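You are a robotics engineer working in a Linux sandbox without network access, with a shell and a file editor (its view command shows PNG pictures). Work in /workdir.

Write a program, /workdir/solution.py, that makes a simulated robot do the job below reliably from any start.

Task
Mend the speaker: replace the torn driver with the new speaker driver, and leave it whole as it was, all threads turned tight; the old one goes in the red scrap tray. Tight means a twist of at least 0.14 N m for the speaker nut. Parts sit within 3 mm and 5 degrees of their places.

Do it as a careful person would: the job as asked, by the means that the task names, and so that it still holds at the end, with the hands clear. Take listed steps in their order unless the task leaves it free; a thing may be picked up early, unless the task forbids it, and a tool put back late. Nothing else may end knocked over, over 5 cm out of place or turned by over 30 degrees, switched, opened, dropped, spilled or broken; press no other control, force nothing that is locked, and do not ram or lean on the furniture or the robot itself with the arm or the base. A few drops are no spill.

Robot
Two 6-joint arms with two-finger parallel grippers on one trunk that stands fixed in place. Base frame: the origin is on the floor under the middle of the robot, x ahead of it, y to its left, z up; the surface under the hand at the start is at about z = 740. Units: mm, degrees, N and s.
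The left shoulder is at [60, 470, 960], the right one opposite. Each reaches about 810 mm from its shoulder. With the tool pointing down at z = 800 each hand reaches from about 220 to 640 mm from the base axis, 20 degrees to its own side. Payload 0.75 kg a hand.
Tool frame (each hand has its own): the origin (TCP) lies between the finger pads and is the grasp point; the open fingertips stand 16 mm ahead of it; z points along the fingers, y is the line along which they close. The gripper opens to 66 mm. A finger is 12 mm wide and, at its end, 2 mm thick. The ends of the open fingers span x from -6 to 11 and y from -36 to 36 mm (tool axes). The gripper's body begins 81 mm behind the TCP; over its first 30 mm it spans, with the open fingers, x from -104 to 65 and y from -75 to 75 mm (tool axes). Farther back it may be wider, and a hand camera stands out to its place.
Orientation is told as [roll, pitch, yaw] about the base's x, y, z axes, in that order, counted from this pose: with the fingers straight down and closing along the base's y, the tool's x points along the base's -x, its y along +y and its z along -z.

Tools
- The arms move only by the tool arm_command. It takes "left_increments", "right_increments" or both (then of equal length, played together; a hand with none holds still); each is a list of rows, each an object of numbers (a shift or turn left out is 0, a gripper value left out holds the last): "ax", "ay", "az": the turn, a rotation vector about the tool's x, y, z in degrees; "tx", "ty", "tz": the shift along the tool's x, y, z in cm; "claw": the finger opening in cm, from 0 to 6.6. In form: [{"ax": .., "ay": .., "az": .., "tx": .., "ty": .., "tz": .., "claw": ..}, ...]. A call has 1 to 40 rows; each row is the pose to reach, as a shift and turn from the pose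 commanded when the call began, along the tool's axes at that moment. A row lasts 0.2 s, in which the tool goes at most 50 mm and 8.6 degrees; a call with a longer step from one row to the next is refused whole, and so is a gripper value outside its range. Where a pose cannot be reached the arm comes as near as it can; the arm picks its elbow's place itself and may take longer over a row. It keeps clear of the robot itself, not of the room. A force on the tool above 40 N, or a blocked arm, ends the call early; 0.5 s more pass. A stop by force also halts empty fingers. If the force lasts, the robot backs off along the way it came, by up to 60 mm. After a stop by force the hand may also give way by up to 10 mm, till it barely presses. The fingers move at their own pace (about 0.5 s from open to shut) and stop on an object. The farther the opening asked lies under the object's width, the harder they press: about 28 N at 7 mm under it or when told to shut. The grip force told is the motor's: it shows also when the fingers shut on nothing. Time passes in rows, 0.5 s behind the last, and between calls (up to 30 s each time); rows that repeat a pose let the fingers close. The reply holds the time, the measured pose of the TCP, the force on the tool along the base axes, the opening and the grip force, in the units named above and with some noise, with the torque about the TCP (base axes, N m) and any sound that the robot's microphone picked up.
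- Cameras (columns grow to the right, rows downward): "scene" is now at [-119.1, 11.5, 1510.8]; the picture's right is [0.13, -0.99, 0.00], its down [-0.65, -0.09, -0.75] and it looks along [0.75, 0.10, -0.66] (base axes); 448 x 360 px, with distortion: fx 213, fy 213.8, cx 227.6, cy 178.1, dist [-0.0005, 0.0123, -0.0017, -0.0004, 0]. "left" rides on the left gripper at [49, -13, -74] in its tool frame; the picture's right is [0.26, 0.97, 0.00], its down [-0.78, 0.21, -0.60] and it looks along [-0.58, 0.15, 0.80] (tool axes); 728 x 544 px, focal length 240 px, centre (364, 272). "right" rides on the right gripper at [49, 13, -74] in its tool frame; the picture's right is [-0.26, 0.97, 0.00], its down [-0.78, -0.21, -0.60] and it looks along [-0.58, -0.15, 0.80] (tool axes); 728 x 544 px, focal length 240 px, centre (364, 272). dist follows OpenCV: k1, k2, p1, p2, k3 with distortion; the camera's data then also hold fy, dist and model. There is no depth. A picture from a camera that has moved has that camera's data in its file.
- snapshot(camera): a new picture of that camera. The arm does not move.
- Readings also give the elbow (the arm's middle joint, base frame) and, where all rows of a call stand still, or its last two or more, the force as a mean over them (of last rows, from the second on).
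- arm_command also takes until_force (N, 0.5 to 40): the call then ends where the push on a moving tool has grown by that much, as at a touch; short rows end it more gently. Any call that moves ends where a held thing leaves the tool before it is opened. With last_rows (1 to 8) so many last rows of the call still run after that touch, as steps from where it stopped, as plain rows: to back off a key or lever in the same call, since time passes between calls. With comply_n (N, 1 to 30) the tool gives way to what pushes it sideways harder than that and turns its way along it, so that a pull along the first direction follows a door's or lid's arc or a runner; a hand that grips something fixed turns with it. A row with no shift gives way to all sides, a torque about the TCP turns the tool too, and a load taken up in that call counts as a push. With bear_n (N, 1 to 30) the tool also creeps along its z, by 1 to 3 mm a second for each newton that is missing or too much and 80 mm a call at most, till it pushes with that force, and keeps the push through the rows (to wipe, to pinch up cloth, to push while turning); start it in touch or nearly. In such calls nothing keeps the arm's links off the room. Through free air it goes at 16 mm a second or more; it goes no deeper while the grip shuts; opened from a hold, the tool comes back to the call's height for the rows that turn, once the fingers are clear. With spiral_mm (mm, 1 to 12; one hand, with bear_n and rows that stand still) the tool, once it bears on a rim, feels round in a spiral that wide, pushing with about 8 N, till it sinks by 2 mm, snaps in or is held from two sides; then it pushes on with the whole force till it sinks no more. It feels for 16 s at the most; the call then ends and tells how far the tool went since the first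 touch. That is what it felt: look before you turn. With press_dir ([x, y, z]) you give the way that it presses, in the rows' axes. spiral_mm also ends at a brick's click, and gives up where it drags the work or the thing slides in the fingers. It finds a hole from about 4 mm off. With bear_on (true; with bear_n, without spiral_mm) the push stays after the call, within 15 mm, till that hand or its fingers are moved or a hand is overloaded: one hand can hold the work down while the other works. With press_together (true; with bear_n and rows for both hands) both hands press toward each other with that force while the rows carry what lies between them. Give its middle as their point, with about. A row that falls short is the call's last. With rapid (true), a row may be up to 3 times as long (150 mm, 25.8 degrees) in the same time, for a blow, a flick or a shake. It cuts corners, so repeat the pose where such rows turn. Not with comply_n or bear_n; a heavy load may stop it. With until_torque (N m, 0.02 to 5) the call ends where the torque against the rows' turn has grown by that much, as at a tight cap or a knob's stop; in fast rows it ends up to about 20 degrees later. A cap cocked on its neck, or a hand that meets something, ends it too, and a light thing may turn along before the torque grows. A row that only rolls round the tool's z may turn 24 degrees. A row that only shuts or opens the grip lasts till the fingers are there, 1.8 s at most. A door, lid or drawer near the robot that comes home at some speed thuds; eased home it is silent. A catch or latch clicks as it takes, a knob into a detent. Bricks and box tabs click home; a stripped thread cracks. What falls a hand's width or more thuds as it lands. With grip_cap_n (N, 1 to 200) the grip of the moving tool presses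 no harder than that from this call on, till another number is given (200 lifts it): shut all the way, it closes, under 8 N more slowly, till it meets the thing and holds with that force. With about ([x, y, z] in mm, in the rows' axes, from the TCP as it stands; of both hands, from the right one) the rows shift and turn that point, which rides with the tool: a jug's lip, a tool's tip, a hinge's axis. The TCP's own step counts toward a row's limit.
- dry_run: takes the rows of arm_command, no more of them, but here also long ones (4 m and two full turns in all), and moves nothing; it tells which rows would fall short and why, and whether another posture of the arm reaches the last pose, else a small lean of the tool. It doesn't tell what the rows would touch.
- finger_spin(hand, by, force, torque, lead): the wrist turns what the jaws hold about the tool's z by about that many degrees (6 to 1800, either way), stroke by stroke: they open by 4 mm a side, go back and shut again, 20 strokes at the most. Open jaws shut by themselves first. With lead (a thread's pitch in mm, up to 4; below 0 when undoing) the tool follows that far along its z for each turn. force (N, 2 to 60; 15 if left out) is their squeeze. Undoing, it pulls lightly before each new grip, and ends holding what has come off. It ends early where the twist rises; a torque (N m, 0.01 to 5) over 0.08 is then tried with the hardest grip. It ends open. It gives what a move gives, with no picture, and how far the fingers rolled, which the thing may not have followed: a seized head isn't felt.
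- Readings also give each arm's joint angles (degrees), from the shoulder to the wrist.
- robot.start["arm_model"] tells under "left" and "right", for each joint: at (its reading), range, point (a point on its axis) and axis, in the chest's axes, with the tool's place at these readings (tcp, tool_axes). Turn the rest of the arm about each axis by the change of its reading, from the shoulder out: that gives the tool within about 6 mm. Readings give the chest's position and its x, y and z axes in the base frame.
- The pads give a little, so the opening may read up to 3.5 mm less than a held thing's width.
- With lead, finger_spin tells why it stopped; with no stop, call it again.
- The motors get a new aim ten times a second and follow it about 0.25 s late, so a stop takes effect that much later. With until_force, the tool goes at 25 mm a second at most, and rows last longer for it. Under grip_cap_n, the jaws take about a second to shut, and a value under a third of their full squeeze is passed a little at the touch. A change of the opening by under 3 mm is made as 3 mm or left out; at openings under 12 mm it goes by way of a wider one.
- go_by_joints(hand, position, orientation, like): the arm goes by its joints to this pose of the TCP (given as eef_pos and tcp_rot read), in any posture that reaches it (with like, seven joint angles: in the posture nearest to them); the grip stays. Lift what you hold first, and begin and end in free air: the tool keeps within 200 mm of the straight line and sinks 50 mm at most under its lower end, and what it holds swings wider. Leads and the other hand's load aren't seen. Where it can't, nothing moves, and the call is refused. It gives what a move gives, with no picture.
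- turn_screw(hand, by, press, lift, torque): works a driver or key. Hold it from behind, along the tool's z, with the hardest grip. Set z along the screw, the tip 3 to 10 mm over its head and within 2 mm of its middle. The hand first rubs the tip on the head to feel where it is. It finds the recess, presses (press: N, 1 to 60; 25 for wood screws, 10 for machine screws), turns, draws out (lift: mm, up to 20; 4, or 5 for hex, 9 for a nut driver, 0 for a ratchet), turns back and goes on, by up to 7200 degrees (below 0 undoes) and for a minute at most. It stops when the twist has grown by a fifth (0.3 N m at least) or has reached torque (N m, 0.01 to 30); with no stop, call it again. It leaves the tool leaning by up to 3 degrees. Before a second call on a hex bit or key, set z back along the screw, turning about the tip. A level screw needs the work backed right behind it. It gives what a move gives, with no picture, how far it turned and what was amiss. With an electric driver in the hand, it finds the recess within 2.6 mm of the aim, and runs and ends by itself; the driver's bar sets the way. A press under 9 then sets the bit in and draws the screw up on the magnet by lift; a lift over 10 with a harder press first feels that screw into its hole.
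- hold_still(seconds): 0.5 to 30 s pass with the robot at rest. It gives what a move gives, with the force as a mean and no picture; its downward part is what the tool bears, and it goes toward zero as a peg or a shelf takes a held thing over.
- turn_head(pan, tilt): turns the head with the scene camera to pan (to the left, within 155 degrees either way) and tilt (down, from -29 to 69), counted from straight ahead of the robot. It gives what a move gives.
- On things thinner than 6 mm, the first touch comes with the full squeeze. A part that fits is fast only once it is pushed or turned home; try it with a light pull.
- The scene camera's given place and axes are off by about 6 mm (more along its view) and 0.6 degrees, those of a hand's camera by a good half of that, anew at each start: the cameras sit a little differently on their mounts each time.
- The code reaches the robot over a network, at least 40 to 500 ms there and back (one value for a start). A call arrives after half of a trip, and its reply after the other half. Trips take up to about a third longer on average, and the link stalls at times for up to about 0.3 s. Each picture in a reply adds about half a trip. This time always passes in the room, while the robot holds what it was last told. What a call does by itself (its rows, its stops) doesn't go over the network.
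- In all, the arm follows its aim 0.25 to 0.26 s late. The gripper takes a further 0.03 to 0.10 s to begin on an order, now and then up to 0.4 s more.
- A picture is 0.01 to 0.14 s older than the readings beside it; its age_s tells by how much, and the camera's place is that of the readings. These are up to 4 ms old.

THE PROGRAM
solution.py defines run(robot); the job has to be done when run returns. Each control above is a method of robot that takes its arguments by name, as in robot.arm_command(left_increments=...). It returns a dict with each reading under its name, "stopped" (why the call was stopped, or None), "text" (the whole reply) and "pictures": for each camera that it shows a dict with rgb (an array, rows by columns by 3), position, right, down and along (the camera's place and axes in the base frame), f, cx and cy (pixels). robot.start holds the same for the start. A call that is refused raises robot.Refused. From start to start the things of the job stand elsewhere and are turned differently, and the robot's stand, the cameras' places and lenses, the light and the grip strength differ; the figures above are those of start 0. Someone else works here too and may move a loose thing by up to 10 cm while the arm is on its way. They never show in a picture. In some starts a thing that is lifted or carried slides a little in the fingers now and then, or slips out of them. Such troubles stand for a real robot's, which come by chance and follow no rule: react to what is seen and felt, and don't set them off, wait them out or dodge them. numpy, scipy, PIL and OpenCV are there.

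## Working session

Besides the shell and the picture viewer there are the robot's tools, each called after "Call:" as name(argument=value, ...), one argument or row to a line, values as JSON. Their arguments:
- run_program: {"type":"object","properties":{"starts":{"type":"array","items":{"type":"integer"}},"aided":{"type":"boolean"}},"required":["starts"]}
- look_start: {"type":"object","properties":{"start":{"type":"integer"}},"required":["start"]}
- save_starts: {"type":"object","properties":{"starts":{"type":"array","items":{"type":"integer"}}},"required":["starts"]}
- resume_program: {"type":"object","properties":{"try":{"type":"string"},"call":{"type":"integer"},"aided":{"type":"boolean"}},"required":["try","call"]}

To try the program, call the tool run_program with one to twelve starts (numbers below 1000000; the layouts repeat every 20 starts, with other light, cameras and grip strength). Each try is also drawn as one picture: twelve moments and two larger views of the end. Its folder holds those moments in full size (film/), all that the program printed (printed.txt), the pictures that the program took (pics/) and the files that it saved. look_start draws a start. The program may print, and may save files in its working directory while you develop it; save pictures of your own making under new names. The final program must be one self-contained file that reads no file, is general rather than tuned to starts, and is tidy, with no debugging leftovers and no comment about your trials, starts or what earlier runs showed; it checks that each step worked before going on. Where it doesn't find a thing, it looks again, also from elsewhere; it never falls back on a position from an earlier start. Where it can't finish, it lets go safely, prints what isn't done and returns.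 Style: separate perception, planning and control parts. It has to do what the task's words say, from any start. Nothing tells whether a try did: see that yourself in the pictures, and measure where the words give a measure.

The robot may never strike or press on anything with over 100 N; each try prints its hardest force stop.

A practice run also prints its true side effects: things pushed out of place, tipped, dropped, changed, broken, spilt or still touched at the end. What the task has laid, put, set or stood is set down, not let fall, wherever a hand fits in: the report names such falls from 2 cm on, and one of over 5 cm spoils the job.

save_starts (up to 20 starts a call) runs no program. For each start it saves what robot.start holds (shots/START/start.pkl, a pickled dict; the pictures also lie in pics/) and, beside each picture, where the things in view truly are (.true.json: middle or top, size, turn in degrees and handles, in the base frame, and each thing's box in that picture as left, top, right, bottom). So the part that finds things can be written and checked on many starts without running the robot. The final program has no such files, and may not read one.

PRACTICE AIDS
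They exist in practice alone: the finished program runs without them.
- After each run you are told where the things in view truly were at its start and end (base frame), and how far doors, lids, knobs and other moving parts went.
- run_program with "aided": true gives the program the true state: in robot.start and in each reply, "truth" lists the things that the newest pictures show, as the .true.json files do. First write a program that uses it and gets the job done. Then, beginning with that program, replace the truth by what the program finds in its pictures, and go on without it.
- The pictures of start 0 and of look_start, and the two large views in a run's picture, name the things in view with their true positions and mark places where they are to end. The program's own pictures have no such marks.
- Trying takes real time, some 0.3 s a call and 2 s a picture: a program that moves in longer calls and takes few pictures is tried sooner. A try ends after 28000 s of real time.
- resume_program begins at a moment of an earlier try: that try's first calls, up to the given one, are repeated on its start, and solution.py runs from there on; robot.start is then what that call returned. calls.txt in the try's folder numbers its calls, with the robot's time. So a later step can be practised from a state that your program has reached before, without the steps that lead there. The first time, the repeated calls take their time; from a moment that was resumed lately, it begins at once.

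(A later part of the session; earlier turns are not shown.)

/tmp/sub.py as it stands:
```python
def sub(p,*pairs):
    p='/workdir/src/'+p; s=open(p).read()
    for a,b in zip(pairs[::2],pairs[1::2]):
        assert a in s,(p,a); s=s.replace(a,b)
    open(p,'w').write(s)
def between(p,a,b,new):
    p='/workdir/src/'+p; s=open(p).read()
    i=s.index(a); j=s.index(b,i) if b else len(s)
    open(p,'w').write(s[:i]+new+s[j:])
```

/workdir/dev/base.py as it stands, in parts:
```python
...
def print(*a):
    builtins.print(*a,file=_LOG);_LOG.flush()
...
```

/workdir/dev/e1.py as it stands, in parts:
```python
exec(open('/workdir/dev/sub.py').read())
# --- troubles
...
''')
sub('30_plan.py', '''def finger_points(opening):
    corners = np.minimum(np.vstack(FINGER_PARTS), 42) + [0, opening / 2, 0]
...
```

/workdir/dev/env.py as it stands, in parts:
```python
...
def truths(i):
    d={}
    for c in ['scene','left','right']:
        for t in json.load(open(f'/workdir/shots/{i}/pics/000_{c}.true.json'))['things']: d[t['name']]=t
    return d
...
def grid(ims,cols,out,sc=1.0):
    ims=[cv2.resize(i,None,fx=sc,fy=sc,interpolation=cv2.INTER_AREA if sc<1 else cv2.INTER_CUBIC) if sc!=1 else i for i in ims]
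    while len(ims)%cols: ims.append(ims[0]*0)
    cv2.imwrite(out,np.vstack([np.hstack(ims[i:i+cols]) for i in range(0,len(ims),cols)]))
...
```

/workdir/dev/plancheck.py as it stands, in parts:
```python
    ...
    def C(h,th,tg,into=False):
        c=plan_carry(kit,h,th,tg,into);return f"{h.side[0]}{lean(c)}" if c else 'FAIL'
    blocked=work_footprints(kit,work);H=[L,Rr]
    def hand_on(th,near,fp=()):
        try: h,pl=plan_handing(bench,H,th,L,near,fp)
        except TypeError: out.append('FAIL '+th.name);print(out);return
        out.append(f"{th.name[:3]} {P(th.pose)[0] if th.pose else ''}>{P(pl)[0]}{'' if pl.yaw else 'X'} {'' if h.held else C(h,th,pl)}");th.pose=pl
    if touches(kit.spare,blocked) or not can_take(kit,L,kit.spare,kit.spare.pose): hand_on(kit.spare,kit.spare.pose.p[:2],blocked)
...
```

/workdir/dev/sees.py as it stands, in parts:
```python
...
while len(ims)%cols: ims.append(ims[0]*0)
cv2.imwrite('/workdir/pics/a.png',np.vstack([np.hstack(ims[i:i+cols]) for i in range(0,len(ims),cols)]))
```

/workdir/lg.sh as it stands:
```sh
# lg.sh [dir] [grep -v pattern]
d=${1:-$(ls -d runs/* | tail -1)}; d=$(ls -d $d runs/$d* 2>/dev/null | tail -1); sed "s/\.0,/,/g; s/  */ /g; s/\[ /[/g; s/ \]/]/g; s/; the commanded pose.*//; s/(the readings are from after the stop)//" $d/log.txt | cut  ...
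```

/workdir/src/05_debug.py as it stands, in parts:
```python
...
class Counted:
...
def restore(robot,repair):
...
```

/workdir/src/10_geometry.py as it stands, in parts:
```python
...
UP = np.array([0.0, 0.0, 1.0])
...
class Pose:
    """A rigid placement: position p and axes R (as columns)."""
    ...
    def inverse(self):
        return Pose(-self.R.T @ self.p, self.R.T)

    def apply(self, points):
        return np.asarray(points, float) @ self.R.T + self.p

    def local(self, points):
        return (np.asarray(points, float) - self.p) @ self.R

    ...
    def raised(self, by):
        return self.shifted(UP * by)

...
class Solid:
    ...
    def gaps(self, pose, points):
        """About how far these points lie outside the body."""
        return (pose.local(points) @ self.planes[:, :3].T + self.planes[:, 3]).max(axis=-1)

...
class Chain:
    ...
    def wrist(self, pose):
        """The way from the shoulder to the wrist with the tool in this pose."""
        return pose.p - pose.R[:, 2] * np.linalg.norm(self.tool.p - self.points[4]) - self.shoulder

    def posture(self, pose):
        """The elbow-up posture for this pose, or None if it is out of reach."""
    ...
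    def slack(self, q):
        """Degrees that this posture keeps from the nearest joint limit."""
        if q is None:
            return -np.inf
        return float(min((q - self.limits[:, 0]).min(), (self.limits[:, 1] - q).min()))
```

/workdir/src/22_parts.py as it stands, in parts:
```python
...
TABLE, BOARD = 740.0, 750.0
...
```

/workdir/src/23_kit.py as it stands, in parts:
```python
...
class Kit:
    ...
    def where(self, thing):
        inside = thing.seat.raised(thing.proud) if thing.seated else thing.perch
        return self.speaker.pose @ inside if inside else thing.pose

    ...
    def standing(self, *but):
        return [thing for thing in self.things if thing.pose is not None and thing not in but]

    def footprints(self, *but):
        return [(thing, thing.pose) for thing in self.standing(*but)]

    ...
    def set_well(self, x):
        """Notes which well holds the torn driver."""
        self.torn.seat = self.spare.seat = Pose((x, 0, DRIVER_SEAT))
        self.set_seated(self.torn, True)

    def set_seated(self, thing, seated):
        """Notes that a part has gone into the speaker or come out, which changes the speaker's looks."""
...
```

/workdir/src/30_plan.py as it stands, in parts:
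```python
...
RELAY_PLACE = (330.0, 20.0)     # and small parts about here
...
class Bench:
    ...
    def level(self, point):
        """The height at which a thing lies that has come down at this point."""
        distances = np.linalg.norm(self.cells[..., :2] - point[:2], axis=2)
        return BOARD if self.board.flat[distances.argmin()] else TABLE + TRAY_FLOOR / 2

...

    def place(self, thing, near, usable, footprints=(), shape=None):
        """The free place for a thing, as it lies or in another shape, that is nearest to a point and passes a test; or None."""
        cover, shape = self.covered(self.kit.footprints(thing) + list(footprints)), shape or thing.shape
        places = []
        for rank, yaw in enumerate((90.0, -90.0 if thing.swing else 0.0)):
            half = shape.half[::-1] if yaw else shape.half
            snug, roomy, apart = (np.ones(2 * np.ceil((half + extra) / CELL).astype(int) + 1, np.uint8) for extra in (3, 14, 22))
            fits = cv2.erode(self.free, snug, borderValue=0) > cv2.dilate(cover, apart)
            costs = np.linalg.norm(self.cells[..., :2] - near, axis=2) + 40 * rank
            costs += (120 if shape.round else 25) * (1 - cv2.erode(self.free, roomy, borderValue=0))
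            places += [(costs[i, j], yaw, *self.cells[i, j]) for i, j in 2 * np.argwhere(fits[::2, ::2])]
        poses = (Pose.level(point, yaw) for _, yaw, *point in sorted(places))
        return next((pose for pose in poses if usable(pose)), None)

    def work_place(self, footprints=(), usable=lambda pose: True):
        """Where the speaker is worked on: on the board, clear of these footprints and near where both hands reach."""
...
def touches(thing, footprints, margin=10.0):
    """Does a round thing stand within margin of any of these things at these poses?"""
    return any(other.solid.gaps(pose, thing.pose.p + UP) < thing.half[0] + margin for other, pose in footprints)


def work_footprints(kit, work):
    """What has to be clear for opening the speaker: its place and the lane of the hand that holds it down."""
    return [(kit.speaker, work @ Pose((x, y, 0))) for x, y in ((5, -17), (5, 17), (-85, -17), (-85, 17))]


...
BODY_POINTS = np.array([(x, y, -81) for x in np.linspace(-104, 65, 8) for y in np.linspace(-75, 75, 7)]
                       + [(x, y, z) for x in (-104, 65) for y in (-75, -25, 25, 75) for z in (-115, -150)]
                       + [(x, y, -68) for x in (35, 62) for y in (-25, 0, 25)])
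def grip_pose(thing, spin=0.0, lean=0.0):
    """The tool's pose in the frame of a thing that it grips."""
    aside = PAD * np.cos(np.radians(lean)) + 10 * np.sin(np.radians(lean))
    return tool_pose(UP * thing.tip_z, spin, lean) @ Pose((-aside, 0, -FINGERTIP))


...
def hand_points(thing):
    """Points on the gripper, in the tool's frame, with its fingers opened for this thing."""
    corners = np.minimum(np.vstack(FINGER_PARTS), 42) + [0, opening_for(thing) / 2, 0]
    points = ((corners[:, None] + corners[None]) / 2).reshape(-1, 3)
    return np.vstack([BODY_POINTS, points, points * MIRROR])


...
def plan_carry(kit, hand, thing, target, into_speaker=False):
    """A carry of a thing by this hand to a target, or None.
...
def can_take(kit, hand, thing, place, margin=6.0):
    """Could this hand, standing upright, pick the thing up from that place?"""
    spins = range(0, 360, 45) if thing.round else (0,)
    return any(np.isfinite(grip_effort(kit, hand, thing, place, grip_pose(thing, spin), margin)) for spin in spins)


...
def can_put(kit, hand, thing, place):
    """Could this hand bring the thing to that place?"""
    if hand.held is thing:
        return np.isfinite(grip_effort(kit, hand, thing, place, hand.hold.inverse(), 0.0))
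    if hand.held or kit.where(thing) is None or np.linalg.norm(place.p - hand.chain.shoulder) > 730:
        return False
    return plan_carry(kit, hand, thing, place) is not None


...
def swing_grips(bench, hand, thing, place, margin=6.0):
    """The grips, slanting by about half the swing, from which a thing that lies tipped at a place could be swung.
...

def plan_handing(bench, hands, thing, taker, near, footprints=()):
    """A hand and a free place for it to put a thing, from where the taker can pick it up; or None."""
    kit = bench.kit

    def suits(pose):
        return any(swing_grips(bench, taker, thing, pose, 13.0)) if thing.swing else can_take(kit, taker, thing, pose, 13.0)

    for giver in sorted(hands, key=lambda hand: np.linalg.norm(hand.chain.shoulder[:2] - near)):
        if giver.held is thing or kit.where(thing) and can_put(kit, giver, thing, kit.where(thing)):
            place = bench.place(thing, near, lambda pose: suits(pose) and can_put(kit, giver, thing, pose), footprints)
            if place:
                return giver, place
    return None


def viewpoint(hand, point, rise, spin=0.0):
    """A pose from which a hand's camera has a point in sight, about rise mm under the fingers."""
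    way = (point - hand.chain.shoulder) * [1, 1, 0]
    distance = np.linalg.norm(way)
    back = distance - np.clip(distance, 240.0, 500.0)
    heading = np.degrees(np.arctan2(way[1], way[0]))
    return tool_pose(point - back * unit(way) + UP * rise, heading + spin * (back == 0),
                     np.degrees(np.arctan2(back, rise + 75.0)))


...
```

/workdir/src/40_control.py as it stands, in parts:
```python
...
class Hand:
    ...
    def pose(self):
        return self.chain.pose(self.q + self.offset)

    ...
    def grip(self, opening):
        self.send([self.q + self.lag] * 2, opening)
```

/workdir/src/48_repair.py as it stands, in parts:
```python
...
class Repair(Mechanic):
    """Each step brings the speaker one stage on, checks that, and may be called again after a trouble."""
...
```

```bash
cd /workdir && ls runs | tail -30 && cat sl.sh cl.sh && ls runs/034_start70 | head -60
```

```text
031_start37
031_start39
032_start41
032_start42
032_start47
032_start48
033_start29
033_start48
033_start60
033_start63
033_start66
033_start69
033_start70
033_start71
033_start74
033_start75
033_start76
033_start78
034_start60
034_start63
034_start66
034_start69
034_start70
034_start81
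034_start82
034_start84
034_start85
034_start87
034_start92
034_start93
# short log
sh lg.sh $1 | grep -v '^ [lr] #' | grep -v '^ at \|^ settle\|proud\|XERR' | grep -v '^SEE.*share=\(0\.[789]\|1\).*surprise [0-9]$\|^SEE.*share=\(0\.[6789]\|1\).*held \[-\?[01]\.[0-9]* -\?0\.[0-9]* -\?[01]\.' | cut -c1-${2:-190}
# cl.sh run 'from regex' 'to regex' [width]
d=$(ls -d runs/$1* | tail -1)
sed -n "/$2/,/$3/p" $d/log.txt | sed "s/\.0\([ ,>]\)/\1/g; s/  */ /g; s/\[ /[/g; s/ \]/]/g; s/ t=[0-9.]*//; s/<body/<b/; s/<clamp/<c/; s/{'rapid': True}/R/; s/{'until_torque': \([0-9.]*\)}/UT\1/; s/{'rapid': True, 'until_torque': \([0-9.]*\)}/RUT\1/; s/(the readings are from after the stop)//" | grep -v '^ at \|^ settle' | cut -c1-${4:-250}
calls.txt
ck00.pkl
ck01.pkl
ck02.pkl
ck03.pkl
ck04.pkl
ck05.pkl
ck06.pkl
ck07.pkl
ck08.pkl
ck09.pkl
ck10.pkl
ck11.pkl
ck12.pkl
ck13.pkl
ck14.pkl
ck15.pkl
ck16.pkl
ck17.pkl
film
film.png
log.txt
pics
printed.txt
see001.jpg
see002.jpg
see003.jpg
see004.jpg
see005.jpg
see006.jpg
see007.jpg
see008.jpg
see009.jpg
see010.jpg
see011.jpg
see012.jpg
see013.jpg
see014.jpg
see015.jpg
see016.jpg
see017.jpg
see018.jpg
see019.jpg
see020.jpg
see021.jpg
see022.jpg
see023.jpg
see024.jpg
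see025.jpg
see026.jpg
see027.jpg
see028.jpg
see029.jpg
see030.jpg
see031.jpg
see032.jpg
see033.jpg
see034.jpg
see035.jpg
see036.jpg
```

```bash
cd /workdir && ls -d runs/*/ck01.pkl | sed 's#runs/##; s#/ck01.pkl##' | tr '\n' ' '; cat dev/tip.py
```

```text
021_start12 025_start12 025_start4 025_start9 028_start13 028_start5 030_start24 030_start29 031_start20 031_start27 031_start37 031_start39 032_start41 032_start42 032_start47 032_start48 033_start29 033_start48 033_start60 033_start63 033_start66 033_start69 033_start70 033_start71 033_start74 033_start75 033_start76 033_start78 034_start60 034_start63 034_start66 034_start69 034_start70 034_start81 034_start82 034_start84 034_start85 034_start87 034_start92 034_start93 exec(open('/workdir/dev/env.py').read())
def runview(run,f,w=65.8):
    d=glob.glob('/workdir/runs/'+run+'*')[0]
    st=pickle.load(open(d+'/start.pkl','rb'));side=f.split('_')[1]
    key=(run,side)
    if key not in _M: _M[key]=fit_mount(side,st['pictures'][side],st[side+'_grip_width'])[0]
    p=json.load(open(f'{d}/pics/{f}.json'));p['rgb']=cv2.imread(f'{d}/pics/{f}.png')[:,:,::-1].copy()
    b=board_colour(p['rgb'])
    return View(p,told_pose(p),BOARD_COLOUR if b is None else b,[(s,_M[key].inverse()) for s in finger_solids(w)])
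_M={}
def tryall(v,thing,near,radius=130,spread=(10,10,12,3,3,3),screens=()):
    out=[]
    for s in thing.shapes:
        t=time.time()
        sp=np.array(spread,float);sp[5]=0 if s.round else 6 if s.half.max()>60 or s.height>60 else 90
        ms=[find(v,s.outline,p,sp,screens) for p in sweep(v,s,near,radius,screens)]
        m=max(ms,key=lambda m:m.merit,default=Match(near));out.append(m)
        print('   ',thing.name,thing.shapes.index(s),f'merit {m.merit:.2f} n={m.count} share {m.share:.2f}',m.pose.p.round(),round(m.pose.yaw),round(m.pose.tilt,1),f'{time.time()-t:.1f}s')
    return out
def crop(v,shape,m,half=60,out=240):
    im=draw(v,shape.outline,m,sc=3);c=(v.project(m.pose.p+UP*shape.height/2)*3)
    im=cv2.getRectSubPix(im,(half*6,half*6),tuple(map(float,np.clip(c,0,np.array(im.shape[1::-1])-1))))
    im=cv2.rotate(cv2.resize(im,(out,out),interpolation=cv2.INTER_AREA),cv2.ROTATE_180);cv2.putText(im,f'{m.merit:.2f}',(3,16),0,.55,(0,255,255),2);return im
```

View /workdir/runs/034_start70/film.png

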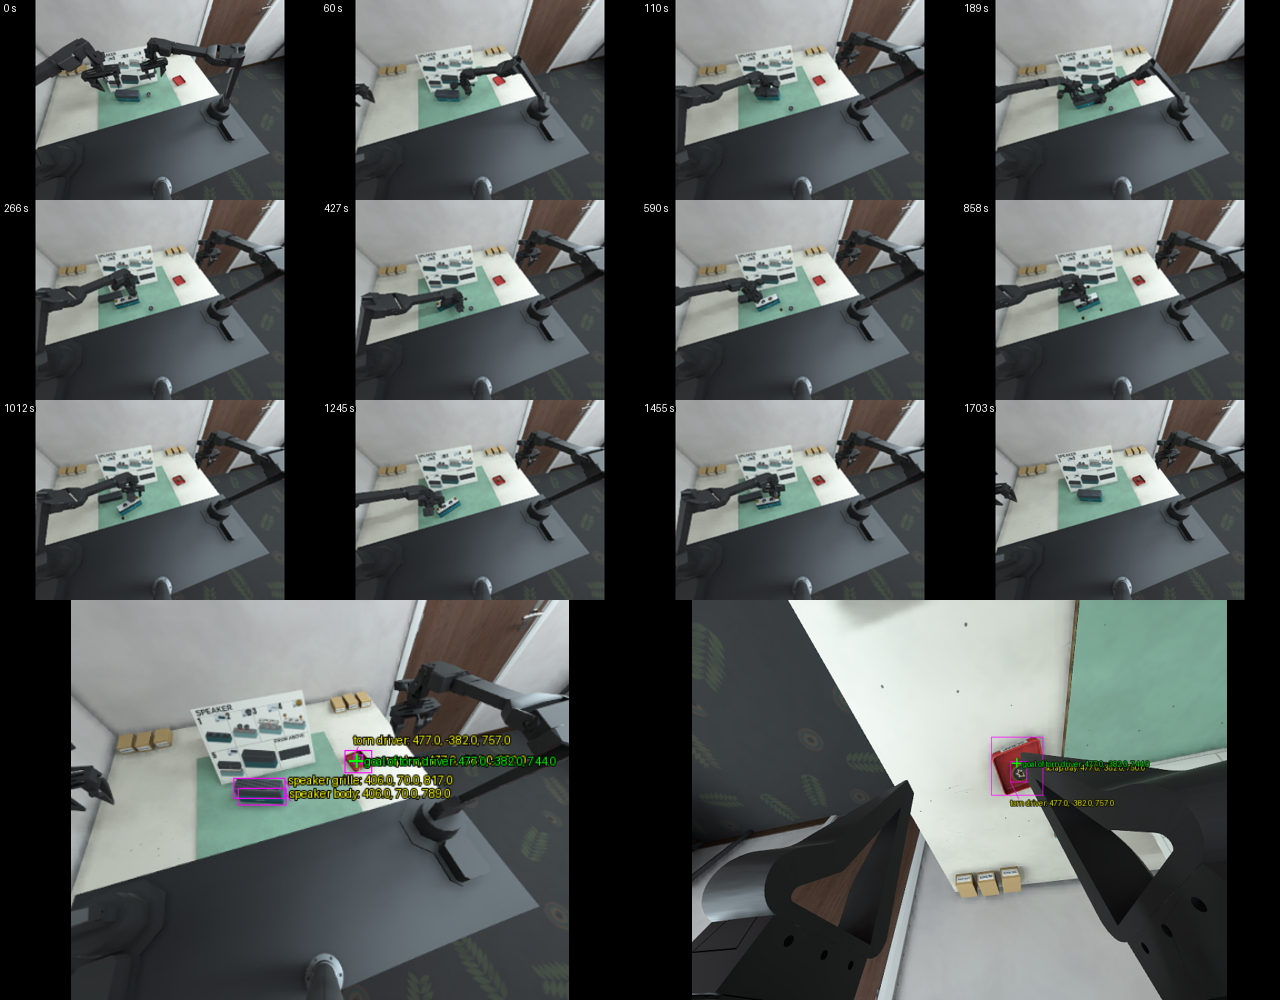

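```bash
cd /workdir && cat > dev/ck.py <<'EOF'
exec(open('/workdir/dev/env.py').read())
_note=note
os.chdir('/tmp');exec(compile(open('/workdir/src/05_debug.py').read(),'dbg','exec'));os.chdir('/workdir')
note=_note
def load(run,step):
    global RESUME
    RESUME=glob.glob(f'/workdir/runs/{run}*')[0]+f'/ck{step:02d}.pkl'
    class R:
        Refused=Exception
    cwd=os.getcwd();os.chdir('/tmp')
    r=Counted(R());fresh=Repair(r);i,rep=restore(r,fresh);os.chdir(cwd)
    return rep
def P(p): return None if p is None else (tuple(int(v) for v in p.p[:2]),round(p.yaw))
def plot(rep,extra=(),sc=0.6):
    b=rep.bench;im=np.dstack([b.board*60+b.free*100,b.board*60+b.free*160,b.board*60+b.taken*120]).astype(np.uint8)
    im=cv2.resize(im,None,fx=5,fy=5,interpolation=cv2.INTER_NEAREST)
    for t,p in list(rep.kit.footprints())+list(extra):
        c=p.apply(np.array([[1,1,0],[1,-1,0],[-1,-1,0],[-1,1,0]])*[*t.half,0])[:,:2]-b.cells[0,0,:2]
        cv2.polylines(im,[c[:,::-1].astype(np.int32)],True,(255,255,255),2)
    return cv2.resize(im[::-1,::-1],None,fx=sc,fy=sc,interpolation=cv2.INTER_AREA)
EOF
cat > dev/plancheck2.py <<'EOF'
exec(open('/workdir/dev/ck.py').read())
runs=sys.argv[1:] or '034_start60 034_start81 034_start82 034_start63 034_start84 034_start85 034_start66 034_start87 033_start48 034_start69 034_start70 033_start71 034_start92 034_start93 033_start74 033_start75 033_start76 031_start37 033_start78 031_start39'.split()
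ims=[]
for run in runs:
    rep=load(run,1);kit=rep.kit;bench=rep.bench;L,Rr=H=rep.hands;work=bench.work_place();out=[f"{run} w{P(work)[0]}"];t0=time.time()
    def lean(c): return round(np.degrees(np.arccos(abs(c.grip.R[2,2]))))
    def C(h,th,tg,into=False):
        c=kit.where(th) and plan_carry(kit,h,th,tg,into);return f"{h.side[0]}{lean(c)}" if c else 'FAIL'
    blocked=work_footprints(kit,work)
    def hand_on(th,near,fp=()):
        try: h,pl=plan_handing(bench,H,th,L,near,fp)
        except TypeError: out.append('FAIL '+th.name);return
        out.append(f"{th.name[:3]} {P(th.pose)[0] if th.pose else ''}>{P(pl)[0]}{'' if pl.yaw else 'X'} {'' if h.held else C(h,th,pl)}");th.pose=pl
    if touches(kit.spare,blocked) or not can_take(kit,L,kit.spare,kit.spare.pose): hand_on(kit.spare,kit.spare.pose.p[:2],blocked)
    out.append('spk '+(C(L,kit.speaker,work) if plan_carry(kit,L,kit.speaker,work) else C(Rr,kit.speaker,work)));kit.speaker.pose=work
    def aside(part,off,lean=0):
        kit.set_seated(part,False);L.held=part;L.hold=grip_pose(part,0,lean).inverse();hand_on(part,work.apply([*off,0])[:2]);L.held=None
    aside(kit.grille,(0,-110),-22)
    if not can_take(kit,L,kit.spare,kit.spare.pose): hand_on(kit.spare,kit.spare.pose.p[:2])
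    aside(kit.nuts[0],(-70,88));aside(kit.nuts[1],(70,88));aside(kit.plate,(200,-60))
    im=plot(rep,sc=0.35);cv2.putText(im,run,(3,14),0,.45,(0,255,255),1);ims.append(im)
    for x in(-27.,27.): kit.set_well(x);out.append(C(Rr,kit.torn,kit.tray.pose.raised(4)))
    kit.set_seated(kit.torn,False)
    for part in(kit.spare,kit.plate,*kit.nuts,kit.grille):
        if part.pose and C(L,part,work@part.seat,True)=='FAIL': hand_on(part,RELAY_PLACE)
        out.append(C(L,part,work@part.seat,True));kit.set_seated(part,True)
    print('|'.join(out).replace(', ',','),round(time.time()-t0,1))
grid(ims,4,'/workdir/pics/a.png')
EOF
time python3 dev/plancheck2.py 2>&1 | cut -c1-260
```

```text
034_start60 w(355,95)|new (448,-10)>(450,50) r25|spk l0|gri >(530,140) |nut >(290,-40) |nut >(310,250) |cla >(410,300) |r15|r33|l0|l0|l0|l0|l0 0.8
034_start81 w(355,95)|spk l0|gri >(460,250)X |nut >(280,20)X |nut >(290,230) |cla >(410,390) |r15|r33|l0|l0|l0|l0|l0 0.6
034_start82 w(355,95)|new (564,125)>(540,150) l15|spk l0|gri >(460,220) |nut >(450,50) |nut >(320,250) |cla >(380,340) |r15|r33|l0|l0|l0|l0|l0 0.7
034_start63 w(355,95)|new (313,161)>(260,160) l0|spk l0|gri >(470,90) |nut >(260,20) |nut >(270,220) |cla >(410,300) |r15|r33|l0|l0|l0|l0|l0 0.5
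034_start84 w(355,95)|new (389,-66)>(260,-70) r0|spk l0|gri >(470,90) |nut >(260,20) |nut >(260,160) |cla >(410,300) |r15|r33|l0|l0|l0|l0|l0 0.5
034_start85 w(355,95)|new (331,99)>(260,100) l0|spk l0|gri >(470,90) |nut >(260,20) |nut >(260,170) |cla >(410,300) |r15|r33|l0|l0|l0|l0|l0 0.8
034_start66 w(355,95)|new (398,142)>(450,140) l0|spk l0|gri >(440,280) |nut >(260,20) |nut >(260,160) |cla >(340,300) |r15|r33|l0|l0|l0|l0|l0 0.8
034_start87 w(355,95)|spk r20|gri >(520,120) |nut >(300,-40) |nut >(300,250) |cla >(410,310) |r15|r33|l0|l0|l0|l0|l0 0.4
033_start48 w(355,95)|spk l0|gri >(470,170) |nut >(260,20) |nut >(260,160) |cla >(390,300) |r15|r33|l0|l0|l0|l0|l0 0.4
034_start69 w(355,95)|spk l0|gri >(410,270)X |nut >(260,20) |nut >(260,160) |cla >(410,370)X |r15|r33|l0|l0|l0|l0|l0 0.4
034_start70 w(355,95)|new (393,-57)>(260,-60) r0|spk l0|gri >(460,220) |nut >(260,20) |nut >(260,160) |cla >(320,280)X |r15|r33|l0|l0|l0|l0|l0 0.5
033_start71 w(355,95)|spk l0|gri >(470,90) |nut >(330,-40) |nut >(350,250) |cla >(410,300) |r15|r33|l0|l0|l0|l0|l0 0.4
034_start92 w(355,95)|spk l0|gri >(470,90) |nut >(260,20) |nut >(260,160) |cla >(460,290) |r15|r33|l0|l0|l0|l0|l0 0.4
034_start93 w(355,95)|FAIL new driver|spk l0|gri >(470,90) |new (504,-107)>(310,-50) r0|nut >(280,20)X |nut >(270,160)X |cla >(410,290)X |r15|r33|l0|l0|l0|l0|l0 3.4
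033_start74 w(355,95)|spk l0|gri >(460,250) |nut >(260,20) |nut >(260,160) |cla >(360,300) |r15|r33|l0|l0|l0|l0|l0 0.3
033_start75 w(355,95)|new (488,25)>(460,60) l15|spk l0|gri >(540,150) |nut >(330,-40) |nut >(320,250) |cla >(410,300) |r15|r33|l0|l0|l0|l0|l0 0.6
033_start76 w(355,95)|spk l0|gri >(470,90) |nut >(280,20)X |nut >(280,160)X |cla >(470,290) |r15|r33|l0|l0|l0|l0|l0 0.4
031_start37 w(355,95)|FAIL new driver|spk l0|gri >(470,90) |FAIL new driver|nut >(310,-40) |nut >(290,230) |cla >(410,300) |r15|r33|FAIL new driver|FAIL|l0|l0|l0|l0 0.4
033_start78 w(355,95)|new (470,-57)>(450,50) r25|spk l0|gri >(470,190) |nut >(260,20) |nut >(260,160) |cla >(390,310) |r15|r33|l0|l0|l0|l0|l0 0.6
031_start39 w(355,95)|new (534,-110)>(260,-70) r15|spk l0|gri >(470,90) |nut >(260,20) |nut >(270,160)X |cla >(410,300) |r15|r33|l0|l0|l0|l0|l0 1.2
real	0m18.672s
user	0m18.445s
sys	0m0.256s
```

View /workdir/pics/a.png

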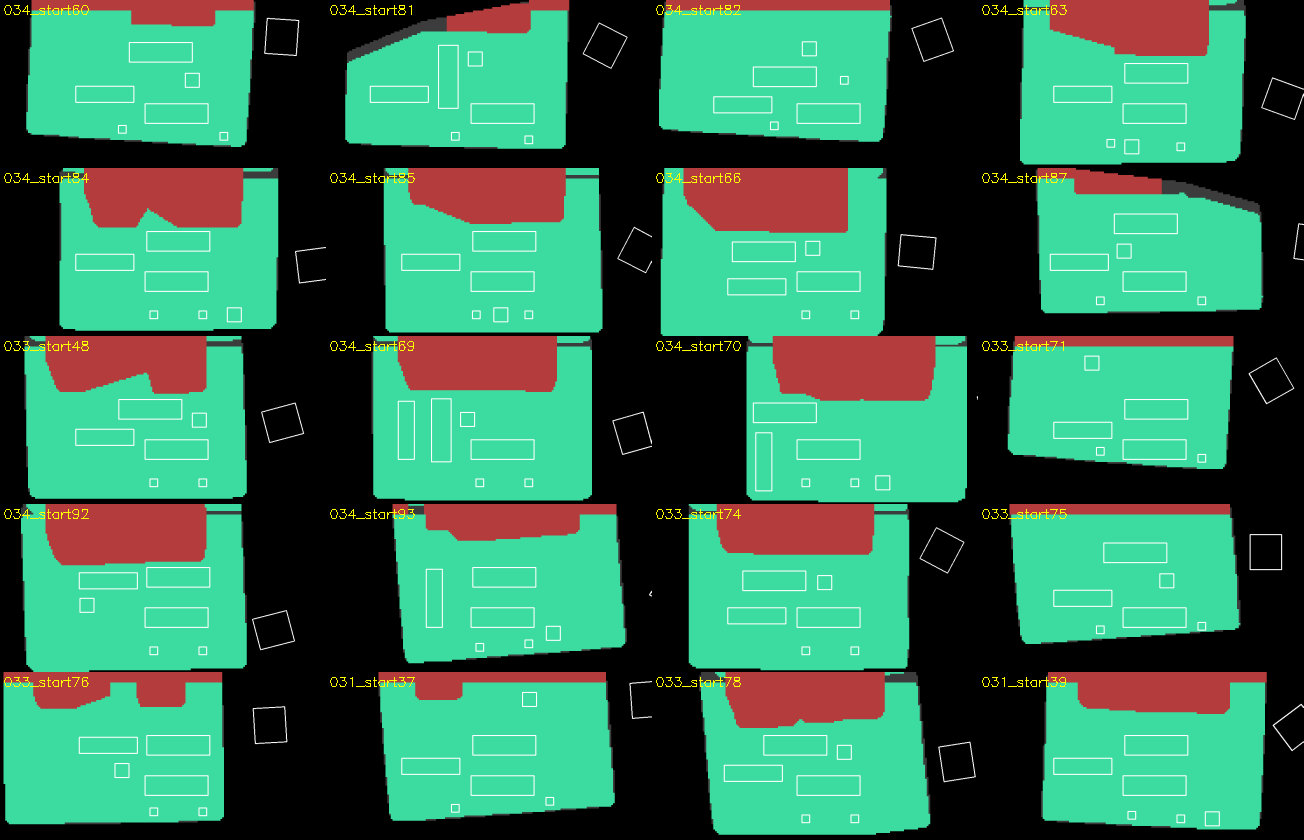

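```bash
cd /workdir && cat > /tmp/a.py <<'EOF'
exec(open('/workdir/dev/env.py').read())
for i in range(20):
    T=truths(i);b=T['work board'];B=Pose.level(b['centre'],b['yaw']+90)
    o=[]
    for n in T:
        if n in('speaker body','speaker driver','scrap tray') or 'leaflet' in n:
            t=T[n];c=t.get('centre') or t.get('top');o.append(f"{n.split()[-1]} {np.round(c[:2])} rel {B.local(np.array(c))[:2].round()} y{t.get('yaw')}")
    print(i,np.round(b['centre'][:2]),b['yaw'],' | '.join(o))
print(T['work board'],[T[n] for n in T if 'leaflet' in n])
EOF
python3 /tmp/a.py | sed 's/\.\([] ]\)/\1/g; s/  */ /g' | cut -c1-260; sh sl.sh 031_start37 | sed -n 1,40p
```

```text
0 [541 184] -94.0 body [518 199] rel [-24 13] y-121.0 | driver [446 -21] rel [ -80 -211] y27.0 | leaflet [714 173] rel [173 1] y-94.0 | tray [ 558 -215] rel [ 45 -397] y-94.0
1 [542 226] -91.0 body [492 384] rel [-53 157] y-72.0 | driver [509 171] rel [-32 -56] y33.0 | tray [ 565 -197] rel [ 30 -423] y-117.0
2 [551 243] -93.0 body [437 280] rel [-116 31] y-131.0 | driver [552 124] rel [ 7 -119] y-155.0 | leaflet [724 233] rel [173 -1] y-93.0 | tray [ 547 -194] rel [ 19 -437] y-71.0
3 [463 148] -92.0 body [476 279] rel [ 8 131] y-107.0 | driver [308 161] rel [-155 8] y-125.0 | leaflet [637 141] rel [174 -1] y-92.0 | tray [ 390 -284] rel [ -58 -434] y-111.0
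4 [452 130] -91.0 body [422 101] rel [-29 -30] y-120.0 | driver [393 -67] rel [ -56 -198] y-46.0 | tray [ 398 -292] rel [ -47 -423] y-86.0 | leaflet [626 128] rel [174 1] y-91.0
5 [479 125] -89.0 body [462 209] rel [-16 84] y-113.0 | driver [336 98] rel [-143 -25] y37.0 | leaflet [652 128] rel [173 -0] y-89.0 | tray [ 452 -304] rel [ -34 -428] y-117.0
6 [448 240] -91.0 body [428 383] rel [-22 143] y-137.0 | driver [392 137] rel [ -54 -104] y125.0 | tray [ 444 -163] rel [ 3 -403] y-95.0 | leaflet [621 236] rel [173 -1] y-91.0
7 [527 99] -89.0 body [ 521 -102] rel [ -10 -201] y-87.0 | driver [445 188] rel [-80 90] y90.0 | tray [ 450 -361] rel [ -85 -459] y-98.0
8 [454 206] -88.0 body [456 229] rel [ 3 23] y-72.0 | driver [430 22] rel [ -30 -183] y-41.0 | tray [ 427 -215] rel [ -42 -420] y-76.0 | leaflet [627 211] rel [173 -1] y-88.0
9 [468 144] -90.0 body [308 -23] rel [-160 -167] y-100.0 | driver [451 195] rel [-17 51] y68.0 | tray [ 404 -289] rel [ -64 -433] y-74.0 | leaflet [641 144] rel [173 0] y-90.0
10 [447 18] -90.0 body [410 86] rel [-37 68] y-110.0 | driver [394 -73] rel [-53 -91] y132.0 | leaflet [621 19] rel [174 1] y-90.0 | tray [ 475 -382] rel [ 28 -400] y-80.0
11 [585 189] -94.0 body [429 184] rel [-155 -16] y-58.0 | driver [598 269] rel [ 7 81] y142.0 | tray [ 544 -235] rel [ -11 -426] y-60.0
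12 [461 208] -88.0 body [326 106] rel [-138 -97] y-88.0 | driver [393 342] rel [-63 136] y-19.0 | tray [ 322 -188] rel [-153 -391] y-74.0 | leaflet [635 213] rel [174 -1] y-88.0
13 [521 68] -86.0 body [448 166] rel [-66 103] y-133.0 | driver [ 498 -118] rel [ -36 -184] y-148.0 | tray [ 436 -394] rel [-117 -455] y-122.0 | leaflet [695 81] rel [174 1] y-86.0
14 [495 175] -90.0 body [399 286] rel [-96 111] y-73.0 | driver [452 108] rel [-43 -67] y46.0 | leaflet [669 175] rel [174 0] y-90.0 | tray [ 566 -235] rel [ 71 -410] y-117.0
15 [577 169] -86.0 body [412 229] rel [-160 71] y-65.0 | driver [476 20] rel [-111 -142] y-113.0 | tray [ 545 -238] rel [ -60 -404] y-90.0
16 [526 268] -89.0 body [519 265] rel [-7 -3] y-69.0 | driver [402 249] rel [-124 -17] y-121.0 | tray [ 532 -178] rel [ -2 -446] y-85.0 | leaflet [700 272] rel [174 1] y-89.0
17 [547 97] -86.0 body [507 185] rel [-34 91] y-58.0 | driver [583 17] rel [ 30 -82] y-85.0 | tray [ 589 -324] rel [ 13 -423] y-87.0 | leaflet [720 108] rel [173 -1] y-86.0
18 [478 143] -84.0 body [402 194] rel [-70 59] y-43.0 | driver [459 -58] rel [ -40 -198] y-66.0 | tray [ 427 -270] rel [ -94 -405] y-81.0 | leaflet [651 160] rel [174 -1] y-84.0
19 [522 89] -92.0 body [390 91] rel [-132 -3] y-59.0 | driver [ 522 -113] rel [ 7 -202] y-22.0 | tray [ 530 -321] rel [ 22 -409] y-54.0 | leaflet [695 82] rel [173 -1] y-92.0
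{'name': 'work board', 'centre': [522.0, 89.0, 745.0], 'size': [630.0, 550.0, 10.0], 'yaw': -92.0, 'tilt': 0, 'foot_top_z': [740.0, 750.0], 'box': [231, 0, 728, 351]} [{'name': 'speaker leaflet', 'centre': [695.0, 82.0, 883.0], 'size': [420.0, 193.0, 265.0], '
==== STEP 0 finding the speaker and the new driver call 0 real 0 cpu 1
SPOT speaker [(array([515., 203.]), 122, 136, 0.79), (array([541., 268.]), 9, 136, 0.36), (array([567., 232.]), 20, 88, 0.62), (array([517., 200.]), 123, 136, 0.75), (array([513., 205.]), 12
SPOT new driver [(array([737., 334.]), 90, 66, 0.35), (array([659., 99.]), 90, 65, 0.34), (array([679., 198.]), 90, 65, 0.28), (array([745., -69.]), 90, 65, 0.29), (array([543., -339.]), 90,
SPOT scrap tray [(array([603., -318.]), 3, 98, 0.97), (array([601., -317.]), 94, 98, 1.0), (array([609., -270.]), -13, 98, 0.29)]
SPOT new driver [(array([662., 101.]), 90, 65, 0.37), (array([686., 207.]), 90, 65, 0.28), (array([446., 256.]), 90, 34, 0.59), (array([545., 301.]), 90, 56, 0.59), (array([627., -338.]), 90
SEE 2 l new driver n=26 share=0.23 step [7.9 -85. -4.1 -2.1 -1.1 -1.7] surprise 11
SPOT new driver [(array([553., 308.]), 90, 65, 0.48), (array([758., -63.]), 90, 65, 0.31), (array([709., 53.]), 90, 65, 0.28), (array([450., 265.]), 90, 43, 0.58), (array([670., 104.]), 90, 
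SEE 3 l new driver n=15 share=0.60 step [1.5 -13.9 0.9 0.3 0.2 -0.5] surprise 1
SPOT new driver [(array([623., -338.]), 90, 65, 0.32), (array([600., 30.]), 90, 66, 0.65), (array([541., -340.]), 90, 66, 0.29), (array([548., 295.]), 90, 55, 0.56), (array([742., 329.]), 90
==== STEP 1 bringing the speaker within reach of both hands call 20 real 55 cpu 15
SEE 6 l speaker n=64 share=0.91 step [-1.7 -1.6 -0.6 0.1 -1. -0.1] surprise 15
==== STEP 2 taking the grille off call 41 real 131 cpu 18
==== STEP 3 taking the first nut off call 77 real 286 cpu 21
PULL 6.7 [-1.7 3.1 -0.3]
==== STEP 4 taking the second nut off call 136 real 550 cpu 25
PULL 4.5 [-2.2 1.6 -0.9]
==== STEP 5 taking the clamp plate off call 193 real 797 cpu 29
==== STEP 6 finding the torn driver call 208 real 838 cpu 30
WELLS {-27.0: 0.9047619047619048, 27.0: 0.0}
==== STEP 7 putting the torn driver in the scrap tray call 210 real 841 cpu 31
==== STEP 8 fitting the new driver call 234 real 899 cpu 35
STAGE 16.0 (0, 0) [-2.2 1.7 13.3 0.5 0.4 -0.1] [2.8 -4.4 3.4] true [0.1 3.5 16.] yaw 7.0 tilt 1 body [353, 86, 789.0] -89.0 0
STAGE 16.0 (2, 0) [-2. 3.1 13.2 0.5 0.4 -0.] [1.4 -3.2 4.8] true [2.1 3.4 16.] yaw 7.0 tilt 1 body [353, 86, 789.0] -89.0 0
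STAGE 16.0 (-2, 0) [-2. -0.9 13.3 0.5 0.4 -0.] [-1.8 1.7 1.8] true [-1.9 3.5 16.] yaw 7.0 tilt 1 body [353, 86, 789.0] -89.0 0
STAGE 16.0 (0, 2) [-4.5 1.3 13.4 0.6 0.4 0.1] [-0.8 0.8 2.2] true [0.1 5.5 16.] yaw 7.0 tilt 1 body [353, 86, 789.0] -89.0 0
STAGE 16.0 (0, -2) [-0. 2.6 8.2 0.7 0.6 0.1] [2.8 -3.1 -1.] true [0. 0.5 11.] yaw 7.0 tilt 1 body [352, 87, 789.0] -89.0 0
STAGE 6 (0, 0) [-0.8 2.8 -1.2 0.8 0.4 0.1] [1.1 -2.1 -0.7] true [0. -0. 1.] yaw 7.0 tilt 1 body [351, 87, 789.0] -90.0 0
SEE 50 l new driver n=48 share=1.00 part [-0.6 0.4 -0.8 0.5 2.5 -0.]
==== STEP 9 fitting the clamp plate call 282 real 1091 cpu 43
SEE 52 l clamp plate n=181 share=0.82 step [-54.8 -1.4 -0.3 0.2 0.4 -3.1] surprise 7104
TROUBLE the clamp plate has been moved 
STAGE 18.0 (0, 0) [0.2 1. 12.3 0.5 0.2 -0.] [1.8 -3.9 -1.8] true [1. 1. 13.5] yaw -90.0 tilt 1 body [351, 87, 789.0] -90.0 0
STAGE 6 (0, 0) [-0.2 1.3 1.7 0.6 0.2 -0.] [0.8 -1.4 -1.1] true [1. 1. 2.5] yaw -90.0 tilt 1 body [351, 87, 789.0] -90.0 0
SEE 61 l clamp plate n=133 share=1.00 part [0. -0.1 -0.4 -0.8 -0. -0.]
==== STEP 10 screwing the first nut on call 312 real 1186 cpu 53
STAGE 4.0 (0, 0) [-1.5 0.2 3.6 0.1 0.2 -0.2] [-0.8 -0.3 4.3] true [0. 4. 9.] yaw -46.0 tilt 0 body [351, 87, 789.0] -90.0 0
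STAGE 4.0 (2, 0) [1.1 1. 2.3 -0.1 -0.1 -0.] [0.5 -1.4 1.5] true [1. 1. 8.] yaw -46.0 tilt 1 body [351, 87, 789.0] -90.0 0
STAGE 4.0 (-2, 0) [-1.7 -0.4 3.4 0.4 0.4 -0.2] [-2.6 3.7 2.6] true [0. 4. 9.] yaw -46.0 tilt 0 body [351, 87, 789.0] -90.0 0
STAGE 4.0 (0, 2) [-2.8 -0.3 3.4 0. 0.1 -0.] [1.3 -2.9 3.3] true [0. 5. 9.] yaw -46.0 tilt 0 body [351, 87, 789.0] -90.0 0
STAGE 4.0 (0, -2) [1.2 0.6 -1. 0.4 0.3 -0.] [2.5 -3.9 1.9] true [0. -0. 5.] yaw -46.0 tilt 0 body [350, 87, 789.0] -90.0 0
```

```bash
cd /workdir && cat > /tmp/a.py <<'EOF'
exec(open('/workdir/dev/ck.py').read())
rep=load('031_start37',1);kit=rep.kit;L,R=rep.hands
print(P(kit.spare.pose),P(kit.speaker.pose))
def why(hand,thing,place,grip,margin=6):
    tool = place @ grip
    r=max(np.linalg.norm(hand.chain.wrist(tool.raised(rise))) for rise in (0, 70))
    points = tool.apply(hand_points(thing))
    obstacles = {other.name:round(other.solid.gaps(other.pose, points).min()) for other in kit.standing(thing, kit.tray) if other.solid.gaps(other.pose, place.p + UP) > 0}
    q = hand.chain.posture(tool)
    return f"reach {r:.0f} low {points[:len(BODY_POINTS), 2].min()-BOARD:.0f} self {thing.solid.gaps(place, tool.apply(BODY_POINTS)).min():.0f} {obstacles} slack {None if q is None else round(hand.chain.slack(q))} {q}"
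kit.speaker.pose=rep.bench.work_place()
for h in (L,R):
  for lean in (25,33,42,50):
    best=min(range(0,360,30),key=lambda s:np.linalg.norm(h.chain.wrist(kit.spare.pose@grip_pose(kit.spare,s,lean))))
    print(h.side,lean,best,why(h,kit.spare,kit.spare.pose,grip_pose(kit.spare,best,lean)))
EOF
python3 /tmp/a.py; sh cl.sh 031_start37 'STEP 8' 'STAGE' 150 | head -30; grep -n "def tool_pose" -A8 src/10_geometry.py
```

```text
((601, 18), 90) ((512, 188), 128)
left 25 240 reach 626 low 71 self 56 {'speaker': 73} slack None None
left 33 240 reach 599 low 60 self 47 {'speaker': 60} slack 1 [41.68 69.2  31.78 -8.67 46.94 15.74]
left 42 240 reach 572 low 45 self 53 {'speaker': 48} slack 8 [ 42.23  61.79  50.66 -17.93  27.4   25.14]
left 50 240 reach 551 low 32 self 56 {'speaker': 39} slack 11 [ 42.71  59.15  60.46 -41.51  14.72  48.78]
right 25 300 reach 651 low 71 self 56 {'speaker': 73} slack None None
right 33 300 reach 624 low 60 self 47 {'speaker': 60} slack None None
right 42 300 reach 597 low 45 self 53 {'speaker': 48} slack -1 [ 44.82  70.68  32.48 -16.51  37.    24.41]
right 50 300 reach 576 low 32 self 56 {'speaker': 39} slack 5 [ 45.36  65.44  47.31 -33.39  21.63  41.48]
==== STEP 8 fitting the new driver call 234 real 899 cpu 35
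 r #235 n=15 p=[340.9 -471. 1002.2] q6=-1 lag=[0.4 0.1 -0.2 -0.5 1.2 0.6] F=[4.3 -0.4 0.8] T=[-0.05 -0.04 -0.03] w=66 g=0 <b 353 86 789 y-89 t0> <driv
 l #236 n=25 p=[582.9 20.7 843.] q6=23 lag=[0.5 0.7 -1. 0.3 0.3 0.8] F=[0.7 0.1 1.8] T=[0.06 0.06 -0.01] w=66 g=0.1 <b 353 86 789 y-89 t0> <driver 352
SEE 38 l new driver n=68 share=0.94 step [-7.2 6. -0.6 -0.1 0.1 0.] surprise 8
 l #238 n=2 p=[578.5 24.8 797.9] q6=25 lag=[0.5 0.2 0.7 0.6 -0.6 0.5] F=[1.1 0. 0.7] T=[0.06 0.02 -0.01] w=56 g=0.1 <b 353 86 789 y-89 t0> <driver 584
SEE 39 l new driver n=68 share=0.78 step [-0.4 0.5 -0. -0.2 0.3 0.1] surprise 2
 l #240 n=19 p=[577.2 25.1 793.8] q6=25 lag=[0.2 -0.6 -0.1 0.1 0.3 0.7] F=[2.6 -2.4 0.4] T=[-0.06 -0.05 -0.02] w=56 g=0 <b 353 86 789 y-89 t0> <driver
 l #241 n=20 p=[575.2 23. 799.5] q6=26 lag=[-0.1 -0.1 0. 0.2 -0.5 -0.1] F=[-0.1 0.4 -0.4] T=[0.05 0.1 0.03] w=56 g=0 <b 353 86 789 y-89 t0> <driver 58
 l #242 n=22 p=[575.7 22.9 783.7] q6=26 lag=[0. -0.2 0.1 -0.1 -0.2 -0.] F=[-4.5 3.3 -0.9] T=[-0.03 -0.11 0.03] w=56 g=0 <b 353 86 789 y-89 t0> <driver
 l #243 n=19 p=[576.2 21.3 787.8] q6=26 lag=[-0. 0.2 -0.3 -0.1 0.3 0.] F=[-2.5 1.4 -0.5] T=[-0.08 -0.08 0.04] w=56 g=0.1 <b 353 86 789 y-89 t0> <drive
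 l #244 n=2 p=[576.8 22. 788.1] q6=26 lag=[-0. 0.2 -0.3 0.4 0.3 -0.1] F=[-0.8 0.3 -0.2] T=[0.04 0.01 -0.04] w=38.8 g=33 <b 353 86 789 y-89 t0> <driver
SEE 40 l new driver n=63 share=0.81 held [0.2 -0. -0.1 -0.1 0.1 0.2]
 l #246 n=23 p=[578.1 22.6 804.4] q6=26 lag=[0. 0.1 -0. 0.5 -0.1 -0.2] F=[-3.1 2. -1.6] T=[-0.03 -0.06 -0.01] w=38.8 g=32.7 <b 353 86 789 y-89 t0> <dr
 l #247 n=24 p=[481.2 218.5 806.7] q6=-82 lag=[0.3 1. 0.3 -1.6 -0.3 1.8] F=[0.6 0.3 1.5] T=[-0.02 0.09 -0.04] w=38.8 g=33.2 <b 353 86 789 y-89 t0> <dr
SEE 41 l new driver n=63 share=0.79 held [0.2 -0.1 -0.2 -0. 0.2 0.]
 l #249 n=8 p=[480.4 219.2 788.2] q6=-89 lag=[-0.3 1.1 -0.1 -2.2 -0.2 2.4] F=[0.2 -0.3 3.1] T=[0.01 0.13 -0.05] w=38.8 g=33 <b 353 86 789 y-89 t0> <dr
 l #250 n=3 p=[480.7 219.3 787.7] q6=-88 lag=[-0.3 1.3 0.2 -2.4 -0.2 2.1] F=[-0.5 0.1 6.1] T=[0.01 0.18 -0.01] w=38.8 g=33.2 <b 353 86 789 y-89 t0> <d
 l #251 n=2 p=[479.1 218.6 786.1] q6=-89 lag=[0. -0.2 -0.1 -0.8 -0.3 0.8] F=[1.8 -0.6 -2.3] T=[0.02 0. 0.07] w=55.6 g=0.1 <b 353 86 789 y-89 t0> <driv
 l #252 n=3 p=[478.7 216.5 810.8] q6=-83 lag=[0. -0.4 -0.3 -1.5 -0.2 1.5] F=[2. -1.6 -2.4] T=[0.02 0.04 -0.06] w=55.6 g=0.1 <b 353 86 789 y-89 t0> <dr
 l #253 n=17 p=[482.3 216.8 851.3] q6=7 lag=[0.3 1.2 -1. -0.3 0.5 0.5] F=[-5.1 3.5 1.1] T=[-0.07 -0.04 -0.03] w=65.6 g=0 <b 353 86 789 y-89 t0> <drive
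SEE 42 l new driver n=69 share=0.97 step [0.5 -1.7 -0.6 -0.1 0. -0.1] surprise 0
 l #255 n=3 p=[487.4 212.8 804.5] q6=8 lag=[0.2 1.1 0.2 0.3 0.3 0.2] F=[0.1 0.2 1.5] T=[0.04 0.07 -0.07] w=55.6 g=0.1 <b 353 86 789 y-89 t0> <driver 4
SEE 43 l new driver n=69 share=0.96 step [-0.2 0. 0.4 -0.1 0. -0.] surprise 0
 l #257 n=19 p=[488.1 212. 805.3] q6=7 lag=[-0.1 0.3 0.3 0. 0.5 0.2] F=[3.7 -1.9 -0.4] T=[0.06 0.09 0.02] w=55.6 g=0 <b 353 86 789 y-89 t0> <driver 49
 l #258 n=19 p=[482.8 215.3 800.6] q6=8 lag=[-0.1 0. -0.2 0. -0.3 0.] F=[-2.5 2.3 -1.] T=[-0.04 -0.04 0.01] w=55.6 g=0 <b 353 86 789 y-89 t0> <driver 
 l #259 n=19 p=[486.8 214.3 801.7] q6=7 lag=[0.1 0. 0.1 -0.1 0.4 0.4] F=[4. -1.2 0.] T=[0.06 0.04 0.] w=55.6 g=0.1 <b 353 86 789 y-89 t0> <driver 490 
 l #260 n=23 p=[482.8 216.2 782.8] q6=8 lag=[-0. -0.1 -0.2 0.1 -0.2 0.] F=[-1.1 1. 0.] T=[0.04 0.04 0.01] w=55.6 g=0.1 <b 353 86 789 y-89 t0> <driver 
 l #261 n=2 p=[482.6 216.5 783.1] q6=8 lag=[0. 0. -0. 0. -0.2 0.] F=[-2.7 1.4 -0.7] T=[-0.03 -0.06 0.01] w=38.8 g=33.1 <b 353 86 789 y-89 t0> <driver 
SEE 44 l new driver n=63 share=0.89 held [0.5 0. -0. -0.2 -0.6 -0.]
 l #263 n=23 p=[482.7 216. 797.7] q6=8 lag=[-0. -0.1 0.1 -0.1 -0.1 -0.2] F=[1.5 -0.4 -1.5] T=[0.04 0.05 0.] w=38.8 g=32.4 <b 353 86 789 y-89 t0> <driv
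115:def tool_pose(p, yaw=0.0, lean=0.0):
116-    """Fingers down, turned by yaw; lean swings them forward, away from the camera's side."""
117-    return Pose(p, turn(UP * yaw) @ turn([0, -lean, 0]) @ TOOL_DOWN)
118-
119-
120-class Solid:
121-    """A convex body, used to tell what it hides from a camera and what comes near it."""
122-
123-    def __init__(self, corners, margin=0.0):
```

```bash
cd /workdir && cat dev/sub.py && cat > /tmp/e.py <<'EOF'
exec(open('/workdir/dev/sub.py').read())
f='30_plan.py'
sub(f,"np.linalg.norm(place.p - hand.chain.shoulder) > 730","np.linalg.norm(place.p - hand.chain.shoulder) > 785")
sub(f,"def place(self, thing, near, usable, footprints=(), shape=None):","def place(self, thing, near, usable, footprints=(), shape=None, spacing=22.0):")
sub(f,"for extra in (3, 14, 22))","for extra in (3, 14, spacing))")
between(f,"def plan_handing(","def viewpoint(",'''def plan_handing(bench, hands, thing, taker, near, footprints=()):
    """A hand and a free place for it to put a thing, from where the taker can pick it up; or None.

    Where room is short, it does with narrower margins.
    """
    kit = bench.kit
    givers = [hand for hand in sorted(hands, key=lambda hand: np.linalg.norm(hand.chain.shoulder[:2] - near))
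              if hand.held is thing or kit.where(thing) and can_put(kit, hand, thing, kit.where(thing))]
    for (margin, spacing), giver in product(((13.0, 22.0), (8.0, 12.0)), givers):

        def suits(pose):
            return (any(swing_grips(bench, taker, thing, pose, margin)) if thing.swing
                    else can_take(kit, taker, thing, pose, margin)) and can_put(kit, giver, thing, pose)

        place = bench.place(thing, near, suits, footprints, spacing=spacing)
        if place:
            return giver, place
    return None


''')
EOF
python3 /tmp/e.py; sed -n 1,30p src/10_geometry.py; grep -n "def viewpoint" src/30_plan.py
```

```text
def sub(p,*pairs):
    p='/workdir/src/'+p; s=open(p).read()
    for a,b in zip(pairs[::2],pairs[1::2]):
        assert a in s,(p,a); s=s.replace(a,b)
    open(p,'w').write(s)
def between(p,a,b,new):
    p='/workdir/src/'+p; s=open(p).read()
    i=s.index(a); j=s.index(b,i) if b else len(s)
    open(p,'w').write(s[:i]+new+s[j:])
"""Mend the speaker: open it, swap the torn driver for the new one and close it again.

Units are mm, degrees, N and s; places are in the robot's base frame.
"""
import re

import cv2
import numpy as np
from scipy.optimize import least_squares
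from scipy.spatial import ConvexHull
from scipy.spatial.transform import Rotation

# =============================================================================
# Geometry
# =============================================================================

UP = np.array([0.0, 0.0, 1.0])
TOOL_DOWN = np.diag([-1.0, 1.0, -1.0])


class Trouble(Exception):
    """A step did not work."""


class Slipped(Trouble):
    """A thing has left the fingers at this place."""

    def __init__(self, thing, place):
        super().__init__(f"the {thing.name} slipped out of the fingers")
        self.thing, self.place = thing, place
266:def viewpoint(hand, point, rise, spin=0.0):
```

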